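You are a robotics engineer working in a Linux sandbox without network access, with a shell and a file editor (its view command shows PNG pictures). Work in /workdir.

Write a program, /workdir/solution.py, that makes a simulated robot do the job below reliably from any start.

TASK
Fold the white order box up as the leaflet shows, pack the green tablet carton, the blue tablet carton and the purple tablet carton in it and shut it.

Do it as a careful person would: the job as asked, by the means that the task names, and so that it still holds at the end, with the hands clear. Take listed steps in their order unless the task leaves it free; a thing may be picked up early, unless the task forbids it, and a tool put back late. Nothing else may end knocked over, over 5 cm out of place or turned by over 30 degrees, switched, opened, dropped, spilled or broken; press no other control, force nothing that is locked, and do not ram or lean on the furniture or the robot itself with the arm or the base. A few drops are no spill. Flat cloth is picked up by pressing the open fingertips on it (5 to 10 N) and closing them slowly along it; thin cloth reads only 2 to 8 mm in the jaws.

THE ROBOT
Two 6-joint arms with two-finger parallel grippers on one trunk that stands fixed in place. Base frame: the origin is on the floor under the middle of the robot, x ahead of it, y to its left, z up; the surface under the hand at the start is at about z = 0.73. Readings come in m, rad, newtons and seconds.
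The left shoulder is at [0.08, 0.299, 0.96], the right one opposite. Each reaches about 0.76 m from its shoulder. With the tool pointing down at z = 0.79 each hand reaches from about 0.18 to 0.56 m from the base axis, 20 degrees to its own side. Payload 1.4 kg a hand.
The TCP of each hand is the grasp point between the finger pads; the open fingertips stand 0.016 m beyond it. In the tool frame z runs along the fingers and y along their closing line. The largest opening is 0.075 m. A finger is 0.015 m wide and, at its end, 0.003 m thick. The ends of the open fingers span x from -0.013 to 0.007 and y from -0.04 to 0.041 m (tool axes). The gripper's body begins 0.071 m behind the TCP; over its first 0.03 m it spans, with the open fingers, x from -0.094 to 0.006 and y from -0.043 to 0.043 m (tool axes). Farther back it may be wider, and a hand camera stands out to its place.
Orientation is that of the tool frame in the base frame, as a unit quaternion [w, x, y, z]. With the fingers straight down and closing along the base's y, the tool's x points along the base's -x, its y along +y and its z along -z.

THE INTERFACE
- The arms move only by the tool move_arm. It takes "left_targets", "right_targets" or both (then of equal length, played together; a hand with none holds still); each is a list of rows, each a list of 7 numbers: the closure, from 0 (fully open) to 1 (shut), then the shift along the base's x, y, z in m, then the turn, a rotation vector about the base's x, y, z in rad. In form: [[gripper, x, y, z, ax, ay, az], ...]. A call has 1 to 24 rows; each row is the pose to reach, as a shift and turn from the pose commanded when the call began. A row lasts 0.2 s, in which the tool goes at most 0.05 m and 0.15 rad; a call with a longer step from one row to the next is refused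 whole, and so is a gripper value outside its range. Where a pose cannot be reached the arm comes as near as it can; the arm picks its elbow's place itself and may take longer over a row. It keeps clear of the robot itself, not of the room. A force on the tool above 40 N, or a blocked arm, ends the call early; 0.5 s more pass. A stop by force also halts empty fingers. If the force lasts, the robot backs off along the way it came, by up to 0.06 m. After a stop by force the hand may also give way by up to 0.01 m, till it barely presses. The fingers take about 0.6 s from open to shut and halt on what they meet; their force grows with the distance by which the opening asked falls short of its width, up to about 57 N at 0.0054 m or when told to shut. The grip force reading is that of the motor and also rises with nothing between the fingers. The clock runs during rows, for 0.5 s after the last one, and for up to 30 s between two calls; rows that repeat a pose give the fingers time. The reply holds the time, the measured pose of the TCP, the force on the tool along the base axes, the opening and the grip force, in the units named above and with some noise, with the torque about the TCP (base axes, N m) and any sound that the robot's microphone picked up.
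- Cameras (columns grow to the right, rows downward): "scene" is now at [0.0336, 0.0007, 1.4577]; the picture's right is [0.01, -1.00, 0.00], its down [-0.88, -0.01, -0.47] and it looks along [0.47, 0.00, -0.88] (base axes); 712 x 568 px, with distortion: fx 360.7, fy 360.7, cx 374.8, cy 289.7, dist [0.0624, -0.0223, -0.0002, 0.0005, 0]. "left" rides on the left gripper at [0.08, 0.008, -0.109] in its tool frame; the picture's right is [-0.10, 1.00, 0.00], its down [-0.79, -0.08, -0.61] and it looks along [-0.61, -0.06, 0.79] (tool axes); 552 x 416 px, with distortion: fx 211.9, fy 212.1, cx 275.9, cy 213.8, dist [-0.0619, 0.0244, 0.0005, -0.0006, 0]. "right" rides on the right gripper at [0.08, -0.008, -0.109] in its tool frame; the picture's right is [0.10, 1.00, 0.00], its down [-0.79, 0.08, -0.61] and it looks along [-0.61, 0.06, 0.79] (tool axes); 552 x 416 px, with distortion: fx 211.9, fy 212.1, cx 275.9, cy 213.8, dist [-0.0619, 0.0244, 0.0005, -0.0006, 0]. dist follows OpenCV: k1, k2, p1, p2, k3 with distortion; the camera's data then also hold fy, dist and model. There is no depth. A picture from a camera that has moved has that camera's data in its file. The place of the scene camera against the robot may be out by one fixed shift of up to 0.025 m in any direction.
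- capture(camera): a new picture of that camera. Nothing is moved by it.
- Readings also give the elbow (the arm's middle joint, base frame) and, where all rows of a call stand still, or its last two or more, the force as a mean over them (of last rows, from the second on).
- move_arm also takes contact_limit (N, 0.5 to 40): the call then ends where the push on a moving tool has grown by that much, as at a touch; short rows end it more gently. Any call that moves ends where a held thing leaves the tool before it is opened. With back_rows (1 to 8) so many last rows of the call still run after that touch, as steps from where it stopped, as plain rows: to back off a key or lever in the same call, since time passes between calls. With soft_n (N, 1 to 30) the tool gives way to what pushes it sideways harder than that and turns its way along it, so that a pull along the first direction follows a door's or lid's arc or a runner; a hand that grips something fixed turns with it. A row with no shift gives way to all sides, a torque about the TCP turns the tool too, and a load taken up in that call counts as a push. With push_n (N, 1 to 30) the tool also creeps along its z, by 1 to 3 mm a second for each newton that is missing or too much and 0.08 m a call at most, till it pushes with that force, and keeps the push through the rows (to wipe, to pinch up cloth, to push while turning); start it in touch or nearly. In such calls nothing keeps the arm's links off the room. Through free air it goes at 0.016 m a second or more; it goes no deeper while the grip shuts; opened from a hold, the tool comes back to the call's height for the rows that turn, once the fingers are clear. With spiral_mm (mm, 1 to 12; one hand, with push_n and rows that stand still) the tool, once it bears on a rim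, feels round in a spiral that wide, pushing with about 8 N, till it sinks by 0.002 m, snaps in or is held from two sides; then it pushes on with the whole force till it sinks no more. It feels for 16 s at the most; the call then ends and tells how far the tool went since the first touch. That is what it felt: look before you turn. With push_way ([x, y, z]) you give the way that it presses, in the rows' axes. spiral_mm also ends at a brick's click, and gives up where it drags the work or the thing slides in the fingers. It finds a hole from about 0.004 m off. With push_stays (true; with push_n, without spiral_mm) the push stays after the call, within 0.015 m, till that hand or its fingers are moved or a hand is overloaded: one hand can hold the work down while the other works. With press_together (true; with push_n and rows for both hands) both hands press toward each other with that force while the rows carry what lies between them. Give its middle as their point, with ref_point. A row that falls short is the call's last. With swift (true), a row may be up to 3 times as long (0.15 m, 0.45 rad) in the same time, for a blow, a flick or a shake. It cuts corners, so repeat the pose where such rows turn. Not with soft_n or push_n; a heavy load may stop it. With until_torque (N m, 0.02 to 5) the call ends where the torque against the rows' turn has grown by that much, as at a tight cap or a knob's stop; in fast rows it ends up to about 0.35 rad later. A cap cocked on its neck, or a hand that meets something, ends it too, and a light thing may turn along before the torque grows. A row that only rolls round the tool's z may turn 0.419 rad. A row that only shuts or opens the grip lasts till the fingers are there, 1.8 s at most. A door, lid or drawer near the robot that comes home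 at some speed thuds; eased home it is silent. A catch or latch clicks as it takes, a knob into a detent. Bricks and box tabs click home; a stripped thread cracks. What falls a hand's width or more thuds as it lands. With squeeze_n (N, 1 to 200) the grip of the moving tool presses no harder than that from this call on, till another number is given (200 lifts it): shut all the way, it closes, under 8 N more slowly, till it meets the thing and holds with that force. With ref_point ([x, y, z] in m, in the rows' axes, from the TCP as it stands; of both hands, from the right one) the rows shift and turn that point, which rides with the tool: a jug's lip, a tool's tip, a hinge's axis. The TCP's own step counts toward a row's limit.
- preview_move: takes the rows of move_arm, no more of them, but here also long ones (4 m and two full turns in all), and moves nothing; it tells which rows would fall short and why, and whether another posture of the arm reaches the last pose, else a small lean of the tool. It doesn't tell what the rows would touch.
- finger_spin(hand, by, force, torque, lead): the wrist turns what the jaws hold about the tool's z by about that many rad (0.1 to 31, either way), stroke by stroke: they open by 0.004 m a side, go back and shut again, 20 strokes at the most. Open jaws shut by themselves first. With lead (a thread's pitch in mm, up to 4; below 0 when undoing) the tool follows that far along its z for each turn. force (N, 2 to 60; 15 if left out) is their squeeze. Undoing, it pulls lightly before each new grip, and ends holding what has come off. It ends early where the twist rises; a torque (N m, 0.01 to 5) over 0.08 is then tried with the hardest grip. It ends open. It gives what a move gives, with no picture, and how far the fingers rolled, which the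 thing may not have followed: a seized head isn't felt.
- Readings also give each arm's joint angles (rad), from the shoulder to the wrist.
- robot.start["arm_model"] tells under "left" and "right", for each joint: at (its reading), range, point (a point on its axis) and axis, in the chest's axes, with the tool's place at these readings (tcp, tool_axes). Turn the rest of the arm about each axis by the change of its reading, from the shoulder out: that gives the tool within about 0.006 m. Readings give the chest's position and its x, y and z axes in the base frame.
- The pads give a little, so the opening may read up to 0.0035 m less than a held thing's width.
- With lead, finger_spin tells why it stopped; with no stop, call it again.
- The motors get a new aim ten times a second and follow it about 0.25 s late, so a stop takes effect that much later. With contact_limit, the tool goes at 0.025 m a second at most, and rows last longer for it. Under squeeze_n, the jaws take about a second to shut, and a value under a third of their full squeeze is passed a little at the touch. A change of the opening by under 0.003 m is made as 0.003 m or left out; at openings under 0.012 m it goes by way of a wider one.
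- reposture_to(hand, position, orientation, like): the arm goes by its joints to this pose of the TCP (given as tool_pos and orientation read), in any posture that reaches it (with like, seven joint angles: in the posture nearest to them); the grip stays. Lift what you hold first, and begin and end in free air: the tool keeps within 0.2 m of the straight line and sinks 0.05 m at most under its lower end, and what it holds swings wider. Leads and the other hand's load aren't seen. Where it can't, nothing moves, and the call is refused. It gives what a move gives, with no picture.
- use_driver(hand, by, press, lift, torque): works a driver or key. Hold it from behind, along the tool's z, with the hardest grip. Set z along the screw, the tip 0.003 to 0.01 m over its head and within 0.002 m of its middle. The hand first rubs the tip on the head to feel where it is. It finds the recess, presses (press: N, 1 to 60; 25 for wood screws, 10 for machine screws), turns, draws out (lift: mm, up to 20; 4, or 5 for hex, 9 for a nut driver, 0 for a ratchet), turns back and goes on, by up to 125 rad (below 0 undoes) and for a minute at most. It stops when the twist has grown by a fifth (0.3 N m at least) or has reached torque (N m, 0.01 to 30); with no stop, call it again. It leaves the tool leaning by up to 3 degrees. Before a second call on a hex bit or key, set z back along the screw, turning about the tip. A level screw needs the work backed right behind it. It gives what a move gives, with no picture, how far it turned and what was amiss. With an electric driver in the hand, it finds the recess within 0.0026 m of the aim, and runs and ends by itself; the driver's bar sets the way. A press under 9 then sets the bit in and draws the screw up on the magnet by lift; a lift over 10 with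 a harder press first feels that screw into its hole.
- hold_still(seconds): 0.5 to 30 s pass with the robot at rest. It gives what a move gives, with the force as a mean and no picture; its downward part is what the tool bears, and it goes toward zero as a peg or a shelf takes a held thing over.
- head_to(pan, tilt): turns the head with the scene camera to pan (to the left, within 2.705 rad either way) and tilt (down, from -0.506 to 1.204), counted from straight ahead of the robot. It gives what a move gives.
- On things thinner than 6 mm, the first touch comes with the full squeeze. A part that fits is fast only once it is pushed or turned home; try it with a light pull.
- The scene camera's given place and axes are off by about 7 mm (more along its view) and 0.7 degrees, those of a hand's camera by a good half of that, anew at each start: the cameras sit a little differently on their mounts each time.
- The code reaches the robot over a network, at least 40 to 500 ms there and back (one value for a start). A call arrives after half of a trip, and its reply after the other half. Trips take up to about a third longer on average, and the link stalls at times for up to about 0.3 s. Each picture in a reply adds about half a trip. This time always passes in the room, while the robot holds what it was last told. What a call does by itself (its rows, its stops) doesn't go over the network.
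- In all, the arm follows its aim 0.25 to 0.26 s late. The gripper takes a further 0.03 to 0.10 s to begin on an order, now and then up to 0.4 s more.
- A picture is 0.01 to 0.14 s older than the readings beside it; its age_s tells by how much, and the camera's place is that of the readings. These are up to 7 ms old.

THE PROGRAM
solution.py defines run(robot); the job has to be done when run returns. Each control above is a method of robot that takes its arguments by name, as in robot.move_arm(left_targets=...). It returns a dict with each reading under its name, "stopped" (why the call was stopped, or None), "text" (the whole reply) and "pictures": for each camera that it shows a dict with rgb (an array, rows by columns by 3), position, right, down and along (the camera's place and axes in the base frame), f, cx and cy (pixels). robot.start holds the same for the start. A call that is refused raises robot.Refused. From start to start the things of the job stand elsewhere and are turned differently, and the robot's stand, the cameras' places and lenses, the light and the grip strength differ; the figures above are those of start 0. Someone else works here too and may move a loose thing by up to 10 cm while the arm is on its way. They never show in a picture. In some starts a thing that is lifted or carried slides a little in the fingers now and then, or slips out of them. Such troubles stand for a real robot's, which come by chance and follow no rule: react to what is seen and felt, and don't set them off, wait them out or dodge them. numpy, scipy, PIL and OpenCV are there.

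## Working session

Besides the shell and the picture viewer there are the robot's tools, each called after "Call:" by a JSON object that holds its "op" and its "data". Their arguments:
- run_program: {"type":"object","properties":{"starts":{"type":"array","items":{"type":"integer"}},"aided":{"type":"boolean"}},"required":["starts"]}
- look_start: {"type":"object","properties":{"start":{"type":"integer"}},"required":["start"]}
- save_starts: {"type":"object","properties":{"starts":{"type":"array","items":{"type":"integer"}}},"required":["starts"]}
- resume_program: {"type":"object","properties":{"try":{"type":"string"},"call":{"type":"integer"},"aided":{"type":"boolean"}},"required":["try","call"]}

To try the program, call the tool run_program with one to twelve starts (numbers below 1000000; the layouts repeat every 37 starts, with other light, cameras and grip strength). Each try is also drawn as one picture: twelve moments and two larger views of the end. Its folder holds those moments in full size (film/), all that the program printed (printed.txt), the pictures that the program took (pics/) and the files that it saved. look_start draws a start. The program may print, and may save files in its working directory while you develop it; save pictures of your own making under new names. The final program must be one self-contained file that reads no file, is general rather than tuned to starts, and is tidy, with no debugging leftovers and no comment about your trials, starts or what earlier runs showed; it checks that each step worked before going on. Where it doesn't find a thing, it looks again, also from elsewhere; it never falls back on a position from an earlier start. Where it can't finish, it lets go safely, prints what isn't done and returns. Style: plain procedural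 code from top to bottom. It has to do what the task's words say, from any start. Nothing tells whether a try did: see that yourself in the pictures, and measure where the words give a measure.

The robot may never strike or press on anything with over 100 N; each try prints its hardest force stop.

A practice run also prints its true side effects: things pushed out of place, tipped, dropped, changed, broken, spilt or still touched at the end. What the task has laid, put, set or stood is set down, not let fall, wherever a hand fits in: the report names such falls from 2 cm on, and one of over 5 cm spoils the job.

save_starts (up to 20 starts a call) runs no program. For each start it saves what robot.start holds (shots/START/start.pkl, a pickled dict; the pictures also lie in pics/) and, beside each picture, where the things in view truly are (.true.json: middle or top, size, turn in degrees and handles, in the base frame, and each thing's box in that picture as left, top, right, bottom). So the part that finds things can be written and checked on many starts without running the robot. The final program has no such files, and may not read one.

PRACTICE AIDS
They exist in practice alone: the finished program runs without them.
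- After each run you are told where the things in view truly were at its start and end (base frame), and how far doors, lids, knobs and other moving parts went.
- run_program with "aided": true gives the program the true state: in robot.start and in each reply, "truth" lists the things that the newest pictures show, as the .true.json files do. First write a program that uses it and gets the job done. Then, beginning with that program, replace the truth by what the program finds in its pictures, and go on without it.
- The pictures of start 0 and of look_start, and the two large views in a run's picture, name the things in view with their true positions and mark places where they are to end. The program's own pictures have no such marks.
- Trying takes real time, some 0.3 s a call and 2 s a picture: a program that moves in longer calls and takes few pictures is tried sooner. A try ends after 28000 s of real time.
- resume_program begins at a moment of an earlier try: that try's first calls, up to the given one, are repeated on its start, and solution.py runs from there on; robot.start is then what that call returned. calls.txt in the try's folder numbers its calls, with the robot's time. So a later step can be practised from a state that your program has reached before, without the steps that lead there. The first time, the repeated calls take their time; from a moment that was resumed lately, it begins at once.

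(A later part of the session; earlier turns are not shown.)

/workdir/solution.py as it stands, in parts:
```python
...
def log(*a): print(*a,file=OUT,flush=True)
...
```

Call:
{"op": "run_program", "data": {"starts": [0,4,6,7,10,12,13,23,25,26], "aided": true}}

```text
start 0: the program ran to its end; ended at 1901 s after 1047 calls; force stops 0; side effects: none; picture: runs/068_start0/film.png
truly, at the start (base frame, m): white order box middle [0.434, 0.044, 0.731], turned 101.0 degrees; green tablet carton middle [0.507, 0.284, 0.738], turned -150.0 degrees; white order box inside top [0.433, 0.044, 0.733], turned 101.0 degrees; blue tablet carton middle [0.34, 0.274, 0.738], turned 31.0 degrees; purple tablet carton middle [0.34, -0.217, 0.738], turned -18.0 degrees; white order box right side middle [0.414, 0.149, 0.731], turned to 0.0 degrees (shut 90.0, open 0.0); white order box right back ear middle [0.339, 0.134, 0.731], turned to 0.0 degrees (shut 90.0, open 0.0); white order box right front ear middle [0.491, 0.164, 0.731], turned to -0.0 degrees (shut 90.0, open 0.0); white order box left lid wing middle [0.304, -0.08, 0.731], turned to 0.0 degrees (shut 90.0, open 0.0); white order box lid flap middle [0.222, 0.002, 0.731], turned to 0.0 degrees (shut 90.0, open 0.0); white order box lid middle [0.288, 0.015, 0.731], turned to -0.0 degrees (shut 90.0, open 0.0); white order box right lid wing middle [0.267, 0.11, 0.731], turned to 0.0 degrees (shut 90.0, open 0.0); white order box left back ear middle [0.38, -0.076, 0.731], turned to 0.0 degrees (shut 90.0, open 0.0); white order box back wall middle [0.359, 0.029, 0.731], turned to -0.0 degrees (shut 90.0, open 0.0); white order box front wall middle [0.51, 0.059, 0.731], turned to -0.0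 degrees (shut 90.0, open 0.0); white order box wall top middle [0.534, 0.063, 0.731], turned to -0.0 degrees (shut 90.0, open 0.0)
truly, at the end (base frame, m): white order box middle [0.344, -0.008, 0.731], turned -2.0 degrees; green tablet carton middle [0.399, -0.005, 0.741], turned 85.0 degrees; white order box inside top [0.344, -0.006, 0.733], turned -2.0 degrees; blue tablet carton middle [0.35, 0.011, 0.741], turned -92.0 degrees; purple tablet carton middle [0.296, 0.003, 0.741], turned -92.0 degrees; grooved post middle [0.393, -0.486, 0.794], turned -90.0 degrees; grooved post middle [0.393, -0.43, 0.794], turned -90.0 degrees; grooved post middle [0.393, -0.374, 0.794], turned -90.0 degrees; peg board middle [0.393, -0.43, 0.744], turned -90.0 degrees; battery middle [0.503, -0.485, 0.755], turned -90.0 degrees; battery middle [0.503, -0.423, 0.755], turned -90.0 degrees; black panel middle [0.587, -0.609, 0.791], turned -90.0 degrees; lamp bar middle [0.576, -0.39, 0.738], turned -90.0 degrees
truly, parts that move: white order box right side turns from 90 (shut) to 0 (open) degrees: 0 at the start, 0 to 139.8 on the way, 89.4 at the end; white order box right back ear turns from 90 (shut) to 0 (open) degrees: 0 at the start, -12 to 172 on the way, 88.3 at the end; white order box right front ear turns from 90 (shut) to 0 (open) degrees: -0 at the start, -12 to 172 on the way, 89.5 at the end; white order box left lid wing turns from 90 (shut) to 0 (open) degrees: 0 at the start, 0 to 168.8 on the way, 89.1 at the end; white order box lid flap turns from 90 (shut) to 0 (open) degrees: 0 at the start, 0 to 141.5 on the way, 79.6 at the end; white order box lid turns from 90 (shut) to 0 (open) degrees: -0 at the start, -3.1 to 79.8 on the way, 44.8 at the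 end; white order box right lid wing turns from 90 (shut) to 0 (open) degrees: 0 at the start, 0 to 170.5 on the way, 94.6 at the end; white order box left back ear turns from 90 (shut) to 0 (open) degrees: 0 at the start, -17.7 to 172 on the way, 88.9 at the end

start 4: the program ran to its end; ended at 1901 s after 1252 calls; force stops 0; side effects: order box roll is still touched; order box lid is still touched; order box flap is still touched; picture: runs/068_start4/film.png
truly, at the start (base frame, m): white order box middle [0.359, 0.01, 0.731], turned -93.0 degrees; green tablet carton middle [0.303, 0.261, 0.738], turned -142.0 degrees; white order box inside top [0.361, 0.01, 0.733], turned -93.0 degrees; blue tablet carton middle [0.516, 0.186, 0.738], turned -15.0 degrees; purple tablet carton middle [0.472, -0.189, 0.738], turned 132.0 degrees; white order box right front ear middle [0.275, -0.093, 0.731], turned to -0.0 degrees (shut 90.0, open 0.0); white order box right side middle [0.354, -0.097, 0.731], turned to 0.0 degrees (shut 90.0, open 0.0); white order box right back ear middle [0.43, -0.1, 0.731], turned to 0.0 degrees (shut 90.0, open 0.0); white order box front wall middle [0.282, 0.014, 0.731], turned to -0.0 degrees (shut 90.0, open 0.0); white order box wall top middle [0.258, 0.015, 0.731], turned to -0.0 degrees (shut 90.0, open 0.0); white order box inner wall middle [0.234, 0.016, 0.731], turned to 0.0 degrees (shut 90.0, open 0.0); white order box back wall middle [0.436, 0.006, 0.731], turned to -0.0 degrees (shut 90.0, open 0.0); white order box left front ear middle [0.286, 0.121, 0.731], turned to -0.0 degrees (shut 90.0, open 0.0); white order box left side middle [0.364, 0.117, 0.731], turned to 0.0 degrees (shut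 90.0, open 0.0); white order box right lid wing middle [0.506, -0.094, 0.731], turned to 0.0 degrees (shut 90.0, open 0.0); white order box lid middle [0.508, 0.003, 0.731], turned to -0.0 degrees (shut 90.0, open 0.0)
truly, at the end (base frame, m): white order box middle [0.366, -0.002, 0.731], turned -4.0 degrees; green tablet carton middle [0.302, -0.006, 0.741], turned -94.0 degrees; blue tablet carton middle [0.362, -0.01, 0.741], turned -94.0 degrees; purple tablet carton middle [0.414, -0.014, 0.741], turned 86.0 degrees; white order box lid middle [0.369, 0.04, 0.811], turned to 60.0 degrees (shut 90.0, open 0.0); white order box wall top middle [0.362, -0.055, 0.772], turned to 91.0 degrees (shut 90.0, open 0.0); white order box front wall middle [0.362, -0.058, 0.752], turned to 90.6 degrees (shut 90.0, open 0.0); white order box inner wall middle [0.362, -0.051, 0.752], turned to 87.9 degrees (shut 90.0, open 0.0); white order box lid flap middle [0.366, 0.002, 0.837], turned to 116.8 degrees (shut 90.0, open 0.0); white order box left front ear middle [0.301, -0.051, 0.752], turned to 90.1 degrees (shut 90.0, open 0.0); white order box back wall middle [0.371, 0.062, 0.75], turned to 66.7 degrees (shut 90.0, open 0.0); white order box left lid wing middle [0.286, 0.032, 0.804], turned to 86.7 degrees (shut 90.0, open 0.0); white order box left back ear middle [0.307, 0.056, 0.752], turned to 87.8 degrees (shut 90.0, open 0.0); white order box right lid wing middle [0.45, 0.02, 0.804], turned to 90.3 degrees (shut 90.0, open 0.0); white order box right back ear middle [0.433, 0.047, 0.752], turned to 87.6 degrees (shut 90.0, open 0.0); white order box left side middle [0.28, 0.004, 0.752], turned to 89.3 degrees (shut 90.0, open 0.0)
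truly, parts that move: white order box right front ear turns from 90 (shut) to 0 (open) degrees: -0 at the start, -15.6 to 156.3 on the way, 89.5 at the end; white order box right side turns from 90 (shut) to 0 (open) degrees: 0 at the start, 0 to 141.4 on the way, 89.3 at the end; white order box right back ear turns from 90 (shut) to 0 (open) degrees: 0 at the start, -15.5 to 170.2 on the way, 87.6 at the end; white order box front wall turns from 90 (shut) to 0 (open) degrees: -0 at the start, -0.2 to 90.7 on the way, 90.6 at the end; white order box wall top turns from 90 (shut) to 0 (open) degrees: -0 at the start, -0 to 100.7 on the way, 91 at the end; white order box inner wall turns from 90 (shut) to 0 (open) degrees: 0 at the start, -0.9 to 111 on the way, 87.9 at the end; white order box back wall turns from 90 (shut) to 0 (open) degrees: -0 at the start, -0.5 to 90.7 on the way, 66.7 at the end; white order box left front ear turns from 90 (shut) to 0 (open) degrees: -0 at the start, -27.9 to 172 on the way, 90.1 at the end

start 6: the program ran to its end; ended at 1409 s after 686 calls; force stops 0; side effects: none; picture: runs/068_start6/film.png
truly, at the start (base frame, m): white order box middle [0.363, 0.019, 0.731], turned -96.0 degrees; green tablet carton middle [0.338, 0.226, 0.738], turned 70.0 degrees; white order box inside top [0.364, 0.019, 0.733], turned -96.0 degrees; blue tablet carton middle [0.451, 0.222, 0.738], turned -106.0 degrees; purple tablet carton middle [0.403, -0.184, 0.738], turned 39.0 degrees; white order box right side middle [0.352, -0.088, 0.731], turned to 0.0 degrees (shut 90.0, open 0.0); white order box right front ear middle [0.274, -0.08, 0.731], turned to -0.0 degrees (shut 90.0, open 0.0); white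 order box right back ear middle [0.429, -0.095, 0.731], turned to 0.0 degrees (shut 90.0, open 0.0); white order box front wall middle [0.286, 0.026, 0.731], turned to -0.0 degrees (shut 90.0, open 0.0); white order box left front ear middle [0.295, 0.133, 0.731], turned to -0.0 degrees (shut 90.0, open 0.0); white order box wall top middle [0.262, 0.029, 0.731], turned to -0.0 degrees (shut 90.0, open 0.0); white order box inner wall middle [0.239, 0.031, 0.731], turned to 0.0 degrees (shut 90.0, open 0.0); white order box left side middle [0.373, 0.125, 0.731], turned to 0.0 degrees (shut 90.0, open 0.0); white order box back wall middle [0.44, 0.011, 0.731], turned to -0.0 degrees (shut 90.0, open 0.0); white order box right lid wing middle [0.504, -0.092, 0.731], turned to 0.0 degrees (shut 90.0, open 0.0); grooved post middle [0.393, -0.374, 0.794], turned -90.0 degrees
truly, at the end (base frame, m): white order box middle [0.401, 0.093, 0.731], turned 12.0 degrees; green tablet carton middle [0.453, 0.107, 0.741], turned -78.0 degrees; white order box inside top [0.4, 0.095, 0.733], turned 12.0 degrees; blue tablet carton middle [0.402, 0.097, 0.741], turned -78.0 degrees; purple tablet carton middle [0.353, 0.084, 0.741], turned -79.0 degrees; grooved post middle [0.393, -0.486, 0.794], turned -90.0 degrees; grooved post middle [0.393, -0.43, 0.794], turned -90.0 degrees; grooved post middle [0.393, -0.374, 0.794], turned -90.0 degrees; peg board middle [0.393, -0.43, 0.744], turned -90.0 degrees; battery middle [0.503, -0.485, 0.755], turned -90.0 degrees; battery middle [0.503, -0.423, 0.755], turned -90.0 degrees
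truly, parts that move: white order box right side turns from 90 (shut) to 0 (open) degrees: 0 at the start, 0 to 144.5 on the way, 90.1 at the end; white order box right front ear turns from 90 (shut) to 0 (open) degrees: -0 at the start, -24.1 to 159.6 on the way, 89.5 at the end; white order box right back ear turns from 90 (shut) to 0 (open) degrees: 0 at the start, -24 to 172 on the way, 88.3 at the end; white order box front wall turns from 90 (shut) to 0 (open) degrees: -0 at the start, -0.3 to 90.5 on the way, 89.3 at the end; white order box left front ear turns from 90 (shut) to 0 (open) degrees: -0 at the start, -20.8 to 172 on the way, 89.5 at the end; white order box wall top turns from 90 (shut) to 0 (open) degrees: -0 at the start, -0.1 to 98 on the way, 89.2 at the end; white order box inner wall turns from 90 (shut) to 0 (open) degrees: 0 at the start, -1.5 to 110.5 on the way, 91.5 at the end; white order box left side turns from 90 (shut) to 0 (open) degrees: 0 at the start, 0 to 143.3 on the way, 89.8 at the end

start 7: the program ran to its end; ended at 1260 s after 806 calls; force stops 1, the hardest at 40 N; side effects: none; picture: runs/068_start7/film.png
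truly, at the start (base frame, m): white order box middle [0.4, -0.059, 0.731], turned -88.0 degrees; green tablet carton middle [0.267, 0.171, 0.738], turned 113.0 degrees; white order box inside top [0.401, -0.059, 0.733], turned -88.0 degrees; blue tablet carton middle [0.428, 0.13, 0.738], turned 142.0 degrees; purple tablet carton middle [0.371, -0.259, 0.738], turned 173.0 degrees; white order box right front ear middle [0.324, -0.168, 0.731], turned to -0.0 degrees (shut 90.0, open 0.0); white order box right side middle [0.403, -0.166, 0.731], turned to -0.0 degrees (shut 90.0, open 0.0); white order box front wall middle [0.323, -0.061, 0.731], turned to -0.0 degrees (shut 90.0, open 0.0); white order box right back ear middle [0.48, -0.163, 0.731], turned to 0.0 degrees (shut 90.0, open 0.0); white order box wall top middle [0.299, -0.062, 0.731], turned to -0.0 degrees (shut 90.0, open 0.0); white order box inner wall middle [0.275, -0.063, 0.731], turned to -0.0 degrees (shut 90.0, open 0.0); white order box back wall middle [0.477, -0.056, 0.731], turned to -0.0 degrees (shut 90.0, open 0.0); white order box right lid wing middle [0.554, -0.151, 0.731], turned to 0.0 degrees (shut 90.0, open 0.0); white order box left front ear middle [0.318, 0.045, 0.732], turned to -0.0 degrees (shut 90.0, open 0.0); white order box left side middle [0.396, 0.048, 0.731], turned to -0.0 degrees (shut 90.0, open 0.0); white order box lid middle [0.549, -0.054, 0.732], turned to 0.0 degrees (shut 90.0, open 0.0)
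truly, at the end (base frame, m): white order box middle [0.375, -0.054, 0.731], turned -179.0 degrees; green tablet carton middle [0.429, -0.065, 0.741], turned -88.0 degrees; white order box inside top [0.375, -0.056, 0.733], turned -179.0 degrees; blue tablet carton middle [0.38, -0.059, 0.741], turned 92.0 degrees; purple tablet carton middle [0.329, -0.065, 0.741], turned 91.0 degrees; grooved post middle [0.393, -0.53, 0.794], turned -90.0 degrees; grooved post middle [0.393, -0.474, 0.794], turned -90.0 degrees; grooved post middle [0.393, -0.586, 0.794], turned -90.0 degrees; peg board middle [0.393, -0.53, 0.744], turned -90.0 degrees; battery middle [0.503, -0.523, 0.755], turned -90.0 degrees; battery middle [0.503, -0.585, 0.755], turned -90.0 degrees
truly, parts that move: white order box right front ear turns from 90 (shut) to 0 (open) degrees: -0 at the start, -21.7 to 160.1 on the way, 89.5 at the end; white order box right side turns from 90 (shut) to 0 (open) degrees: -0 at the start, -0 to 143.7 on the way, 89.7 at the end; white order box front wall turns from 90 (shut) to 0 (open) degrees: -0 at the start, -0.4 to 91 on the way, 89.3 at the end; white order box right back ear turns from 90 (shut) to 0 (open) degrees: 0 at the start, -21.7 to 172 on the way, 90.4 at the end; white order box wall top turns from 90 (shut) to 0 (open) degrees: -0 at the start, -0 to 98.5 on the way, 88.4 at the end; white order box inner wall turns from 90 (shut) to 0 (open) degrees: -0 at the start, -2.5 to 110.4 on the way, 91.4 at the end; white order box back wall turns from 90 (shut) to 0 (open) degrees: -0 at the start, -0.2 to 90.7 on the way, 88.8 at the end; white order box right lid wing turns from 90 (shut) to 0 (open) degrees: 0 at the start, 0 to 169.2 on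 the way, 91.2 at the end

start 10: the program ran to its end; ended at 1901 s after 1248 calls; force stops 0; side effects: none; picture: runs/068_start10/film.png
truly, at the start (base frame, m): white order box middle [0.471, -0.092, 0.731], turned 96.0 degrees; green tablet carton middle [0.333, 0.162, 0.738], turned -123.0 degrees; white order box inside top [0.469, -0.092, 0.733], turned 96.0 degrees; blue tablet carton middle [0.219, 0.185, 0.738], turned 126.0 degrees; purple tablet carton middle [0.344, -0.271, 0.738], turned -149.0 degrees; white order box left back ear middle [0.407, -0.206, 0.731], turned to 0.0 degrees (shut 90.0, open 0.0); white order box left lid wing middle [0.331, -0.205, 0.731], turned to 0.0 degrees (shut 90.0, open 0.0); white order box left side middle [0.483, -0.198, 0.731], turned to 0.0 degrees (shut 90.0, open 0.0); white order box back wall middle [0.394, -0.1, 0.731], turned to -0.0 degrees (shut 90.0, open 0.0); white order box lid middle [0.323, -0.108, 0.731], turned to -0.0 degrees (shut 90.0, open 0.0); white order box right back ear middle [0.383, 0.006, 0.731], turned to 0.0 degrees (shut 90.0, open 0.0); white order box right side middle [0.459, 0.015, 0.731], turned to 0.0 degrees (shut 90.0, open 0.0); grooved post middle [0.343, -0.474, 0.794], turned -90.0 degrees; white order box right lid wing middle [0.309, -0.012, 0.731], turned to 0.0 degrees (shut 90.0, open 0.0); white order box lid flap middle [0.256, -0.116, 0.731], turned to 0.0 degrees (shut 90.0, open 0.0); white order box left front ear middle [0.561, -0.189, 0.731], turned to -0.0 degrees (shut 90.0, open 0.0)
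truly, at the end (base frame, m): white order box middle [0.381, -0.047, 0.731], turned 175.0 degrees; green tablet carton middle [0.33, -0.05, 0.741], turned 87.0 degrees; white order box inside top [0.381, -0.048, 0.733], turned 175.0 degrees; blue tablet carton middle [0.38, -0.049, 0.741], turned 86.0 degrees; purple tablet carton middle [0.434, -0.055, 0.741], turned 84.0 degrees; white order box wall top middle [0.386, 0.007, 0.773], turned to 87.3 degrees (shut 90.0, open 0.0); white order box front wall middle [0.386, 0.01, 0.752], turned to 89.3 degrees (shut 90.0, open 0.0); white order box inner wall middle [0.386, 0.003, 0.753], turned to 91.7 degrees (shut 90.0, open 0.0); white order box left side middle [0.468, -0.054, 0.752], turned to 89.0 degrees (shut 90.0, open 0.0); white order box right side middle [0.295, -0.039, 0.752], turned to 89.0 degrees (shut 90.0, open 0.0); white order box left back ear middle [0.44, -0.106, 0.752], turned to 88.6 degrees (shut 90.0, open 0.0); white order box left lid wing middle [0.455, -0.137, 0.819], turned to 91.1 degrees (shut 90.0, open 0.0); white order box right back ear middle [0.313, -0.096, 0.752], turned to 85.7 degrees (shut 90.0, open 0.0); white order box back wall middle [0.375, -0.116, 0.747], turned to 50.1 degrees (shut 90.0, open 0.0); white order box lid flap middle [0.373, -0.142, 0.871], turned to 74.7 degrees (shut 90.0, open 0.0); white order box lid middle [0.373, -0.143, 0.813], turned to 24.6 degrees (shut 90.0, open 0.0)
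truly, parts that move: white order box left back ear turns from 90 (shut) to 0 (open) degrees: 0 at the start, -26.2 to 172 on the way, 88.6 at the end; white order box left lid wing turns from 90 (shut) to 0 (open) degrees: 0 at the start, 0 to 170.6 on the way, 91.1 at the end; white order box left side turns from 90 (shut) to 0 (open) degrees: 0 at the start, 0 to 145.3 on the way, 89 at the end; white order box back wall turns from 90 (shut) to 0 (open) degrees: -0 at the start, -0.6 to 90.6 on the way, 50.1 at the end; white order box lid turns from 90 (shut) to 0 (open) degrees: -0 at the start, -5.1 to 82.2 on the way, 24.6 at the end; white order box right back ear turns from 90 (shut) to 0 (open) degrees: 0 at the start, -22.4 to 160.1 on the way, 85.7 at the end; white order box right side turns from 90 (shut) to 0 (open) degrees: 0 at the start, 0 to 143.9 on the way, 89 at the end; white order box right lid wing turns from 90 (shut) to 0 (open) degrees: 0 at the start, -0.3 to 169.7 on the way, 89.2 at the end

start 12: the program ran to its end; ended at 1180 s after 683 calls; force stops 0; side effects: none; picture: runs/068_start12/film.png
truly, at the start (base frame, m): white order box middle [0.389, 0.05, 0.731], turned -115.0 degrees; green tablet carton middle [0.354, 0.259, 0.738], turned 77.0 degrees; white order box inside top [0.39, 0.049, 0.733], turned -115.0 degrees; blue tablet carton middle [0.561, 0.239, 0.738], turned 109.0 degrees; purple tablet carton middle [0.525, -0.199, 0.738], turned -86.0 degrees; white order box right side middle [0.343, -0.047, 0.731], turned to 0.0 degrees (shut 90.0, open 0.0); white order box right front ear middle [0.272, -0.013, 0.731], turned to -0.0 degrees (shut 90.0, open 0.0); white order box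 right back ear middle [0.412, -0.079, 0.731], turned to 0.0 degrees (shut 90.0, open 0.0); white order box front wall middle [0.319, 0.083, 0.731], turned to -0.0 degrees (shut 90.0, open 0.0); white order box right lid wing middle [0.485, -0.102, 0.731], turned to 0.0 degrees (shut 90.0, open 0.0); white order box back wall middle [0.459, 0.017, 0.731], turned to -0.0 degrees (shut 90.0, open 0.0); white order box wall top middle [0.297, 0.093, 0.731], turned to -0.0 degrees (shut 90.0, open 0.0); white order box inner wall middle [0.276, 0.103, 0.731], turned to -0.0 degrees (shut 90.0, open 0.0); white order box left front ear middle [0.363, 0.18, 0.731], turned to -0.0 degrees (shut 90.0, open 0.0); white order box lid middle [0.524, -0.014, 0.731], turned to -0.0 degrees (shut 90.0, open 0.0); white order box left side middle [0.435, 0.147, 0.731], turned to 0.0 degrees (shut 90.0, open 0.0)
truly, at the end (base frame, m): white order box middle [0.374, 0.026, 0.731], turned 0.0 degrees; green tablet carton middle [0.319, 0.029, 0.741], turned 91.0 degrees; white order box inside top [0.374, 0.027, 0.733], turned 0.0 degrees; blue tablet carton middle [0.429, 0.032, 0.741], turned 90.0 degrees; purple tablet carton middle [0.373, 0.03, 0.741], turned 88.0 degrees; grooved post middle [0.443, -0.486, 0.794], turned -90.0 degrees; grooved post middle [0.443, -0.43, 0.794], turned -90.0 degrees; grooved post middle [0.443, -0.374, 0.794], turned -90.0 degrees; peg board middle [0.443, -0.43, 0.744], turned -90.0 degrees
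truly, parts that move: white order box right side turns from 90 (shut) to 0 (open) degrees: 0 at the start, 0 to 145.8 on the way, 89.9 at the end; white order box right front ear turns from 90 (shut) to 0 (open) degrees: -0 at the start, -27.6 to 172 on the way, 89.5 at the end; white order box right back ear turns from 90 (shut) to 0 (open) degrees: 0 at the start, -27.6 to 172 on the way, 87.6 at the end; white order box front wall turns from 90 (shut) to 0 (open) degrees: -0 at the start, -0.2 to 90.7 on the way, 89.4 at the end; white order box right lid wing turns from 90 (shut) to 0 (open) degrees: 0 at the start, 0 to 165.9 on the way, 91.8 at the end; white order box back wall turns from 90 (shut) to 0 (open) degrees: -0 at the start, -0.3 to 90.6 on the way, 87 at the end; white order box wall top turns from 90 (shut) to 0 (open) degrees: -0 at the start, -0.1 to 98.4 on the way, 80.6 at the end; white order box inner wall turns from 90 (shut) to 0 (open) degrees: -0 at the start, -3.9 to 109.6 on the way, 98.3 at the end

start 13: the program ran to its end; ended at 1165 s after 746 calls; force stops 0; side effects: none; picture: runs/068_start13/film.png
truly, at the start (base frame, m): white order box middle [0.382, 0.03, 0.731], turned 170.0 degrees; green tablet carton middle [0.351, 0.243, 0.738], turned 105.0 degrees; white order box inside top [0.381, 0.028, 0.733], turned 170.0 degrees; blue tablet carton middle [0.487, 0.234, 0.738], turned -141.0 degrees; purple tablet carton middle [0.524, -0.239, 0.738], turned -83.0 degrees; white order box lid middle [0.356, -0.117, 0.731], turned to -0.0 degrees (shut 90.0, open 0.0); white order box inner wall middle [0.403, 0.152, 0.731], turned to 0.0 degrees (shut 90.0, open 0.0); white order box right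 lid wing middle [0.26, -0.103, 0.731], turned to 0.0 degrees (shut 90.0, open 0.0); white order box wall top middle [0.399, 0.129, 0.731], turned to -0.0 degrees (shut 90.0, open 0.0); white order box front wall middle [0.395, 0.106, 0.731], turned to -0.0 degrees (shut 90.0, open 0.0); white order box lid flap middle [0.344, -0.184, 0.731], turned to 0.0 degrees (shut 90.0, open 0.0); white order box right front ear middle [0.29, 0.126, 0.731], turned to -0.0 degrees (shut 90.0, open 0.0); white order box back wall middle [0.368, -0.046, 0.731], turned to -0.0 degrees (shut 90.0, open 0.0); white order box right back ear middle [0.263, -0.027, 0.731], turned to 0.0 degrees (shut 90.0, open 0.0); white order box left lid wing middle [0.451, -0.136, 0.731], turned to 0.0 degrees (shut 90.0, open 0.0); white order box right side middle [0.276, 0.048, 0.731], turned to 0.0 degrees (shut 90.0, open 0.0)
truly, at the end (base frame, m): white order box middle [0.372, 0.013, 0.731], turned 4.0 degrees; green tablet carton middle [0.321, 0.015, 0.741], turned 93.0 degrees; white order box inside top [0.372, 0.015, 0.733], turned 4.0 degrees; blue tablet carton middle [0.371, 0.017, 0.741], turned 93.0 degrees; purple tablet carton middle [0.424, 0.023, 0.741], turned -86.0 degrees; grooved post middle [0.393, -0.536, 0.794], turned -90.0 degrees; grooved post middle [0.393, -0.48, 0.794], turned -90.0 degrees; grooved post middle [0.393, -0.424, 0.794], turned -90.0 degrees; peg board middle [0.393, -0.48, 0.744], turned -90.0 degrees; battery middle [0.503, -0.535, 0.755], turned -90.0 degrees
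truly, parts that move: white order box lid turns from 90 (shut) to 0 (open) degrees: -0 at the start, -3 to 95.7 on the way, 95.7 at the end; white order box inner wall turns from 90 (shut) to 0 (open) degrees: 0 at the start, -0.3 to 109 on the way, 93.5 at the end; white order box right lid wing turns from 90 (shut) to 0 (open) degrees: 0 at the start, -0.4 to 168.4 on the way, 92.1 at the end; white order box wall top turns from 90 (shut) to 0 (open) degrees: -0 at the start, -0 to 98 on the way, 86.9 at the end; white order box front wall turns from 90 (shut) to 0 (open) degrees: -0 at the start, -0.3 to 90.1 on the way, 89.4 at the end; white order box lid flap turns from 90 (shut) to 0 (open) degrees: 0 at the start, 0 to 111.3 on the way, 82.1 at the end; white order box right front ear turns from 90 (shut) to 0 (open) degrees: -0 at the start, -38.5 to 172 on the way, 89.5 at the end; white order box back wall turns from 90 (shut) to 0 (open) degrees: -0 at the start, -0.9 to 90.6 on the way, 87.1 at the end

start 23: the program ran to its end; ended at 1128 s after 680 calls; force stops 0; side effects: none; picture: runs/068_start23/film.png
truly, at the start (base frame, m): white order box middle [0.432, -0.127, 0.731], turned 145.0 degrees; green tablet carton middle [0.383, 0.116, 0.738], turned 140.0 degrees; white order box inside top [0.431, -0.129, 0.733], turned 145.0 degrees; blue tablet carton middle [0.665, -0.071, 0.738], turned 174.0 degrees; purple tablet carton middle [0.489, -0.418, 0.738], turned -158.0 degrees; white order box lid middle [0.346, -0.249, 0.731], turned to -0.0 degrees (shut 90.0, open 0.0); white order box right side middle [0.344, -0.066, 0.731], turned to 0.0 degrees (shut 90.0, open 0.0); white order box lid flap middle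 [0.307, -0.305, 0.731], turned to 0.0 degrees (shut 90.0, open 0.0); white order box right front ear middle [0.39, -0.001, 0.731], turned to -0.0 degrees (shut 90.0, open 0.0); white order box right lid wing middle [0.265, -0.196, 0.731], turned to 0.0 degrees (shut 90.0, open 0.0); white order box back wall middle [0.387, -0.19, 0.731], turned to -0.0 degrees (shut 90.0, open 0.0); white order box right back ear middle [0.3, -0.128, 0.731], turned to 0.0 degrees (shut 90.0, open 0.0); white order box left lid wing middle [0.423, -0.307, 0.731], turned to 0.0 degrees (shut 90.0, open 0.0); white order box left back ear middle [0.475, -0.251, 0.731], turned to 0.0 degrees (shut 90.0, open 0.0); white order box front wall middle [0.476, -0.064, 0.731], turned to -0.0 degrees (shut 90.0, open 0.0); white order box wall top middle [0.49, -0.045, 0.731], turned to -0.0 degrees (shut 90.0, open 0.0)
truly, at the end (base frame, m): white order box middle [0.337, -0.25, 0.731], turned 169.0 degrees; green tablet carton middle [0.278, -0.246, 0.741], turned 83.0 degrees; white order box inside top [0.336, -0.252, 0.733], turned 169.0 degrees; blue tablet carton middle [0.337, -0.231, 0.761], turned -101.0 degrees; purple tablet carton middle [0.489, -0.418, 0.738], turned -158.0 degrees; white order box wall top middle [0.347, -0.198, 0.773], turned to 86.4 degrees (shut 90.0, open 0.0); white order box front wall middle [0.348, -0.195, 0.752], turned to 89.3 degrees (shut 90.0, open 0.0); white order box inner wall middle [0.347, -0.201, 0.753], turned to 92.6 degrees (shut 90.0, open 0.0); white order box right front ear middle [0.288, -0.186, 0.752], turned to 89.5 degrees (shut 90.0, open 0.0); white order box left side middle [0.421, -0.267, 0.752], turned to 91.0 degrees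 (shut 90.0, open 0.0); white order box right side middle [0.252, -0.233, 0.752], turned to 89.7 degrees (shut 90.0, open 0.0); white order box left back ear middle [0.387, -0.317, 0.751], turned to 85.8 degrees (shut 90.0, open 0.0); white order box right back ear middle [0.264, -0.289, 0.752], turned to 91.8 degrees (shut 90.0, open 0.0); white order box back wall middle [0.321, -0.326, 0.732], turned to 0.1 degrees (shut 90.0, open 0.0); white order box lid middle [0.307, -0.397, 0.732], turned to -0.1 degrees (shut 90.0, open 0.0); white order box left lid wing middle [0.385, -0.415, 0.746], turned to 96.6 degrees (shut 90.0, open 0.0)
truly, parts that move: white order box lid turns from 90 (shut) to 0 (open) degrees: -0 at the start, -0.2 to 0.8 on the way, -0.1 at the end; white order box right side turns from 90 (shut) to 0 (open) degrees: 0 at the start, 0 to 148.3 on the way, 89.7 at the end; white order box lid flap turns from 90 (shut) to 0 (open) degrees: 0 at the start, 0 to 100.8 on the way, 51.4 at the end; white order box right front ear turns from 90 (shut) to 0 (open) degrees: -0 at the start, -35.8 to 116.4 on the way, 89.5 at the end; white order box right lid wing turns from 90 (shut) to 0 (open) degrees: 0 at the start, 0 to 172 on the way, 98.7 at the end; white order box back wall turns from 90 (shut) to 0 (open) degrees: -0 at the start, -0.4 to 1.8 on the way, 0.1 at the end; white order box right back ear turns from 90 (shut) to 0 (open) degrees: 0 at the start, -35.8 to 172 on the way, 91.8 at the end; white order box left lid wing turns from 90 (shut) to 0 (open) degrees: 0 at the start, 0 to 169.2 on the way, 96.6 at the end

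start 25: the program ran to its end; ended at 1393 s after 887 calls; force stops 1, the hardest at 40 N; side effects: none; picture: runs/068_start25/film.png
truly, at the start (base frame, m): white order box middle [0.345, 0.02, 0.731], turned -93.0 degrees; green tablet carton middle [0.277, 0.215, 0.738], turned 51.0 degrees; white order box inside top [0.346, 0.02, 0.733], turned -93.0 degrees; blue tablet carton middle [0.603, 0.251, 0.738], turned -107.0 degrees; purple tablet carton middle [0.367, -0.24, 0.738], turned 57.0 degrees; white order box right side middle [0.34, -0.087, 0.731], turned to 0.0 degrees (shut 90.0, open 0.0); white order box left side middle [0.349, 0.127, 0.731], turned to 0.0 degrees (shut 90.0, open 0.0); white order box right front ear middle [0.261, -0.083, 0.731], turned to -0.0 degrees (shut 90.0, open 0.0); white order box left back ear middle [0.426, 0.123, 0.731], turned to 0.0 degrees (shut 90.0, open 0.0); white order box right back ear middle [0.416, -0.09, 0.731], turned to 0.0 degrees (shut 90.0, open 0.0); white order box left front ear middle [0.271, 0.13, 0.731], turned to -0.0 degrees (shut 90.0, open 0.0); white order box front wall middle [0.267, 0.024, 0.731], turned to -0.0 degrees (shut 90.0, open 0.0); white order box wall top middle [0.243, 0.025, 0.731], turned to -0.0 degrees (shut 90.0, open 0.0); white order box back wall middle [0.422, 0.016, 0.731], turned to -0.0 degrees (shut 90.0, open 0.0); white order box inner wall middle [0.22, 0.026, 0.731], turned to 0.0 degrees (shut 90.0, open 0.0); white order box left lid wing middle [0.5, 0.11, 0.731], turned to 0.0 degrees (shut 90.0, open 0.0)
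truly, at the end (base frame, m): white order box middle [0.376, 0.025, 0.731], turned -2.0 degrees; green tablet carton middle [0.327, 0.032, 0.741], turned 88.0 degrees; white order box inside top [0.376, 0.027, 0.733], turned -2.0 degrees; blue tablet carton middle [0.374, 0.029, 0.741], turned 88.0 degrees; purple tablet carton middle [0.43, 0.023, 0.741], turned -92.0 degrees; grooved post middle [0.393, -0.486, 0.794], turned -90.0 degrees; grooved post middle [0.393, -0.43, 0.794], turned -90.0 degrees; grooved post middle [0.393, -0.374, 0.794], turned -90.0 degrees; peg board middle [0.393, -0.43, 0.744], turned -90.0 degrees; battery middle [0.503, -0.485, 0.755], turned -90.0 degrees; battery middle [0.503, -0.423, 0.755], turned -90.0 degrees
truly, parts that move: white order box right side turns from 90 (shut) to 0 (open) degrees: 0 at the start, 0 to 146.1 on the way, 89.7 at the end; white order box left side turns from 90 (shut) to 0 (open) degrees: 0 at the start, 0 to 146.3 on the way, 89.9 at the end; white order box right front ear turns from 90 (shut) to 0 (open) degrees: -0 at the start, -27.9 to 172 on the way, 89.5 at the end; white order box left back ear turns from 90 (shut) to 0 (open) degrees: 0 at the start, -27.9 to 171.6 on the way, 89.3 at the end; white order box right back ear turns from 90 (shut) to 0 (open) degrees: 0 at the start, -27.9 to 172 on the way, 88.6 at the end; white order box left front ear turns from 90 (shut) to 0 (open) degrees: -0 at the start, -27.9 to 172 on the way, 89.5 at the end; white order box front wall turns from 90 (shut) to 0 (open) degrees: -0 at the start, -0.3 to 90.7 on the way, 89.3 at the end; white order box wall top turns from 90 (shut) to 0 (open) degrees: -0 at the start, -0.1 to 101.2 on the way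, 94.7 at the end

start 26: the program ran to its end; ended at 1281 s after 744 calls; force stops 0; side effects: none; picture: runs/068_start26/film.png
truly, at the start (base frame, m): white order box middle [0.466, -0.005, 0.731], turned -114.0 degrees; green tablet carton middle [0.611, 0.194, 0.738], turned 111.0 degrees; white order box inside top [0.467, -0.005, 0.733], turned -114.0 degrees; blue tablet carton middle [0.519, 0.156, 0.738], turned -160.0 degrees; purple tablet carton middle [0.545, -0.26, 0.738], turned -92.0 degrees; white order box right side middle [0.423, -0.103, 0.731], turned to 0.0 degrees (shut 90.0, open 0.0); white order box right front ear middle [0.351, -0.071, 0.731], turned to -0.0 degrees (shut 90.0, open 0.0); white order box right back ear middle [0.493, -0.133, 0.731], turned to 0.0 degrees (shut 90.0, open 0.0); white order box front wall middle [0.395, 0.026, 0.731], turned to -0.0 degrees (shut 90.0, open 0.0); white order box wall top middle [0.373, 0.036, 0.731], turned to -0.0 degrees (shut 90.0, open 0.0); white order box right lid wing middle [0.566, -0.154, 0.731], turned to 0.0 degrees (shut 90.0, open 0.0); white order box inner wall middle [0.351, 0.045, 0.731], turned to 0.0 degrees (shut 90.0, open 0.0); white order box back wall middle [0.536, -0.035, 0.731], turned to -0.0 degrees (shut 90.0, open 0.0); grooved post middle [0.493, -0.424, 0.794], turned -90.0 degrees; white order box lid middle [0.602, -0.064, 0.731], turned to -0.0 degrees (shut 90.0, open 0.0); white order box left side middle [0.508, 0.094, 0.731], turned to 0.0 degrees (shut 90.0, open 0.0)
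truly, at the end (base frame, m): white order box middle [0.392, 0.061, 0.731], turned 5.0 degrees; green tablet carton middle [0.342, 0.061, 0.741], turned 96.0 degrees; white order box inside top [0.392, 0.063, 0.733], turned 5.0 degrees; blue tablet carton middle [0.392, 0.066, 0.741], turned 95.0 degrees; purple tablet carton middle [0.443, 0.076, 0.741], turned 95.0 degrees; grooved post middle [0.493, -0.536, 0.794], turned -90.0 degrees; grooved post middle [0.493, -0.48, 0.794], turned -90.0 degrees; grooved post middle [0.493, -0.424, 0.794], turned -90.0 degrees; peg board middle [0.493, -0.48, 0.744], turned -90.0 degrees
truly, parts that move: white order box right side turns from 90 (shut) to 0 (open) degrees: 0 at the start, 0 to 145.8 on the way, 89.8 at the end; white order box right front ear turns from 90 (shut) to 0 (open) degrees: -0 at the start, -27.4 to 172 on the way, 89.5 at the end; white order box right back ear turns from 90 (shut) to 0 (open) degrees: 0 at the start, -27.4 to 172 on the way, 94.5 at the end; white order box front wall turns from 90 (shut) to 0 (open) degrees: -0 at the start, -0.3 to 90.1 on the way, 89.3 at the end; white order box wall top turns from 90 (shut) to 0 (open) degrees: -0 at the start, -0 to 101.7 on the way, 82.9 at the end; white order box right lid wing turns from 90 (shut) to 0 (open) degrees: 0 at the start, 0 to 169 on the way, 94 at the end; white order box inner wall turns from 90 (shut) to 0 (open) degrees: 0 at the start, -3.4 to 109.6 on the way, 96.5 at the end; white order box back wall turns from 90 (shut) to 0 (open) degrees: -0 at the start, -0.4 to 90.6 on the way, 88.8 at the end
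```

```bash
cd /workdir; cat > sm.sh <<'E'
#!/bin/bash
# sm.sh RUN : one line per start + lid notes
for d in runs/$1_start*; do echo "## ${d#runs/} $(grep MARK $d/log.txt | awk '{printf "%s ",$7}') $(grep -E '^END' $d/log.txt | sed -E 's/Rs[0-9]+ Ls.*fw/fw/') $(grep -E '^Error' $d/log.txt | sed -E 's/.*(Stuck|Keyb)/\1/' | cut -c1-70)"; [ -n "$2" ] && { grep 'MARK 7' $d/log.txt | grep -oE 'Rw.*' | tr '\n' '|'; awk '/MARK 7/{on=1} on' $d/log.txt | grep -E "^ +(over|ready|bent|steered|stop|down|pressed|bands|!!)" | head -$2 | sed -E 's/^ *//; s/  */ /g; s/\. / /g; s/\.\]/]/; s/\[ /[/; s/ lid/\//; s/ fl/\//; s/bw//' | cut -c1-60 | tr '\n' '|'; echo; }; done
E
chmod +x sm.sh; ./sm.sh 068 13
```

```text
## 068_start0 50 157 357 552 679 771 1034 1240  END 1900.8 fw89 wt93 iw86 bw52 lid45 Rw95 Lw89 fl80 KeyboardInterrupt('time')
Rw98 Lw97 fl64|over 91/30/64 [-5 -9 0]|stop -3 45|ready 91/51/64 [-5 -9 0]|bent 83/70/118 [-5 -9 0]|steered 12 84/76/121 [-5 -9 0]|ready 91/32/114 [-5 -9 0]|bent 64/50/120 [-5 -16 0]|steered 48 69/52/79 [-5 -16 0]|ready 90/9/76 [-5 -16 0]|bent 54/35/83 [-6 -47 0]|steered 37 56/48/95 [-6 -47 0]|bands 284|over 75/48/76 [-5 -9 0]|
## 068_start10 44 146 309 475 566 687 914 1100  END 1901.0 fw89 wt87 iw92 bw50 lid25 Rw89 Lw91 fl75 KeyboardInterrupt('time')
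Rw97 Lw97 fl51|over 91/30/52 [3 -4 0]|stop 2 40|ready 91/51/53 [2 -4 0]|bent 84/74/89 [2 -3 0]|steered 13 85/77/88 [2 -3 0]|ready 85/63/89 [3 -2 0]|bent 84/75/57 [4 0 0]|steered 31 84/76/56 [4 1 0]|ready 86/71/52 [4 1 0]|bent 84/72/52 [4 1 0]|steered 48 84/76/51 [4 1 0]|bands 369|over 68/57/51 [1 -0 0]|
## 068_start12 48 173 328 504 583 698 890 1066 1180  END 1179.7 fw89 wt81 iw98 bw87 lid95 Rw92 Lw90 fl85 
Rw95 Lw96 fl59|over 91/31/59 [2 -6 0]|stop 1 42|ready 91/52/60 [2 -6 0]|bent 84/74/110 [2 -4 0]|steered 8 86/84/108 [2 -4 0]|down 42|pressed 91/93/87 [2 -4 0]|bands 0|
## 068_start13 44 199 379 568 691 782 937 1059 1165  END 1164.7 fw89 wt87 iw94 bw87 lid96 Rw92 Lw89 fl82 
Rw95 Lw99 fl53|over 91/27/56 [2 -12 0]|stop 1 42|ready 91/49/60 [2 -12 0]|bent 84/72/111 [2 -12 0]|steered 3 85/81/111 [2 -12 0]|down 41|pressed 88/95/82 [2 -12 0]|bands 0|
## 068_start23 44 120 284 428 558 667 901  END 1128.1 fw89 wt86 iw93 Rw99 Lw97 fl51 Stuck("the blue carton couldn't be moved")

## 068_start25 48 116 430 559 677 785 974 1108 1393  END 1393.0 fw89 wt95 iw84 bw87 lid92 Rw87 Lw89 fl87 
Rw90 Lw96 fl50|over 91/32/56 [1 -1 0]|stop -2 40|ready 91/57/50 [1 -1 0]|bent 84/75/67 [0 1 0]|steered 27 84/75/66 [0 1 0]|ready 85/75/50 [0 1 0]|bent 84/76/48 [-1 4 0]|steered 33 84/76/47 [0 4 0]|ready 87/71/47 [0 4 0]|bent 84/76/48 [-1 5 0]|steered 34 84/76/47 [0 5 0]|bands 221|over 65/60/50 [2 -1 0]|
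## 068_start26 48 157 361 544 652 753 972 1169 1280  END 1280.4 fw89 wt83 iw96 bw89 lid95 Rw94 Lw90 fl84 
Rw97 Lw98 fl58|over 91/27/58 [-5 -1 0]|stop 2 40|ready 91/50/60 [-5 -1 0]|bent 84/74/108 [-5 -1 0]|steered 6 86/82/108 [-5 -1 0]|down 42|pressed 91/93/86 [-5 -1 0]|bands 0|
## 068_start4 46 73 246 418 494 605 817 1002  END 1901.0 fw91 wt91 iw88 bw67 lid60 Rw90 Lw87 fl117 KeyboardInterrupt('time')
Rw96 Lw91 fl56|over 91/32/56 [-6 -3 0]|stop 0 43|ready 91/54/58 [-6 -3 0]|bent 85/77/88 [-6 -2 0]|steered 3 86/82/100 [-6 -2 0]|down 51|pressed 88/80/94 [-6 -2 0]|bands 308|over 62/63/56 [-7 1 0]|stop 23 -1|stop -4 42|ready 66/63/67 [-7 2 0]|bent 60/65/126 [-7 1 0]|
## 068_start6 54 163 386 569 702 821 1046 1251 1408  END 1408.5 fw89 wt89 iw92 bw87 lid96 Rw98 Lw88 fl81 
Rw100 Lw90 fl51|over 91/29/52 [8 -3 0]|stop 1 41|ready 91/50/55 [8 -3 0]|bent 84/74/99 [8 -3 0]|steered 2 86/83/99 [8 -3 0]|down 41|pressed 91/93/85 [8 -3 0]|bands 0|
## 068_start7 45 231 416 550 668 781 1004 1141 1260  END 1259.9 fw89 wt88 iw91 bw89 lid95 Rw91 Lw91 fl84 
Rw100 Lw94 fl51|over 91/30/51 [-10 -5 0]|stop 0 43|ready 91/51/52 [-10 -5 0]|bent 82/68/107 [-10 -5 0]|steered 6 84/77/110 [-10 -5 0]|down 41|pressed 91/93/86 [-10 -6 0]|bands 0|
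```

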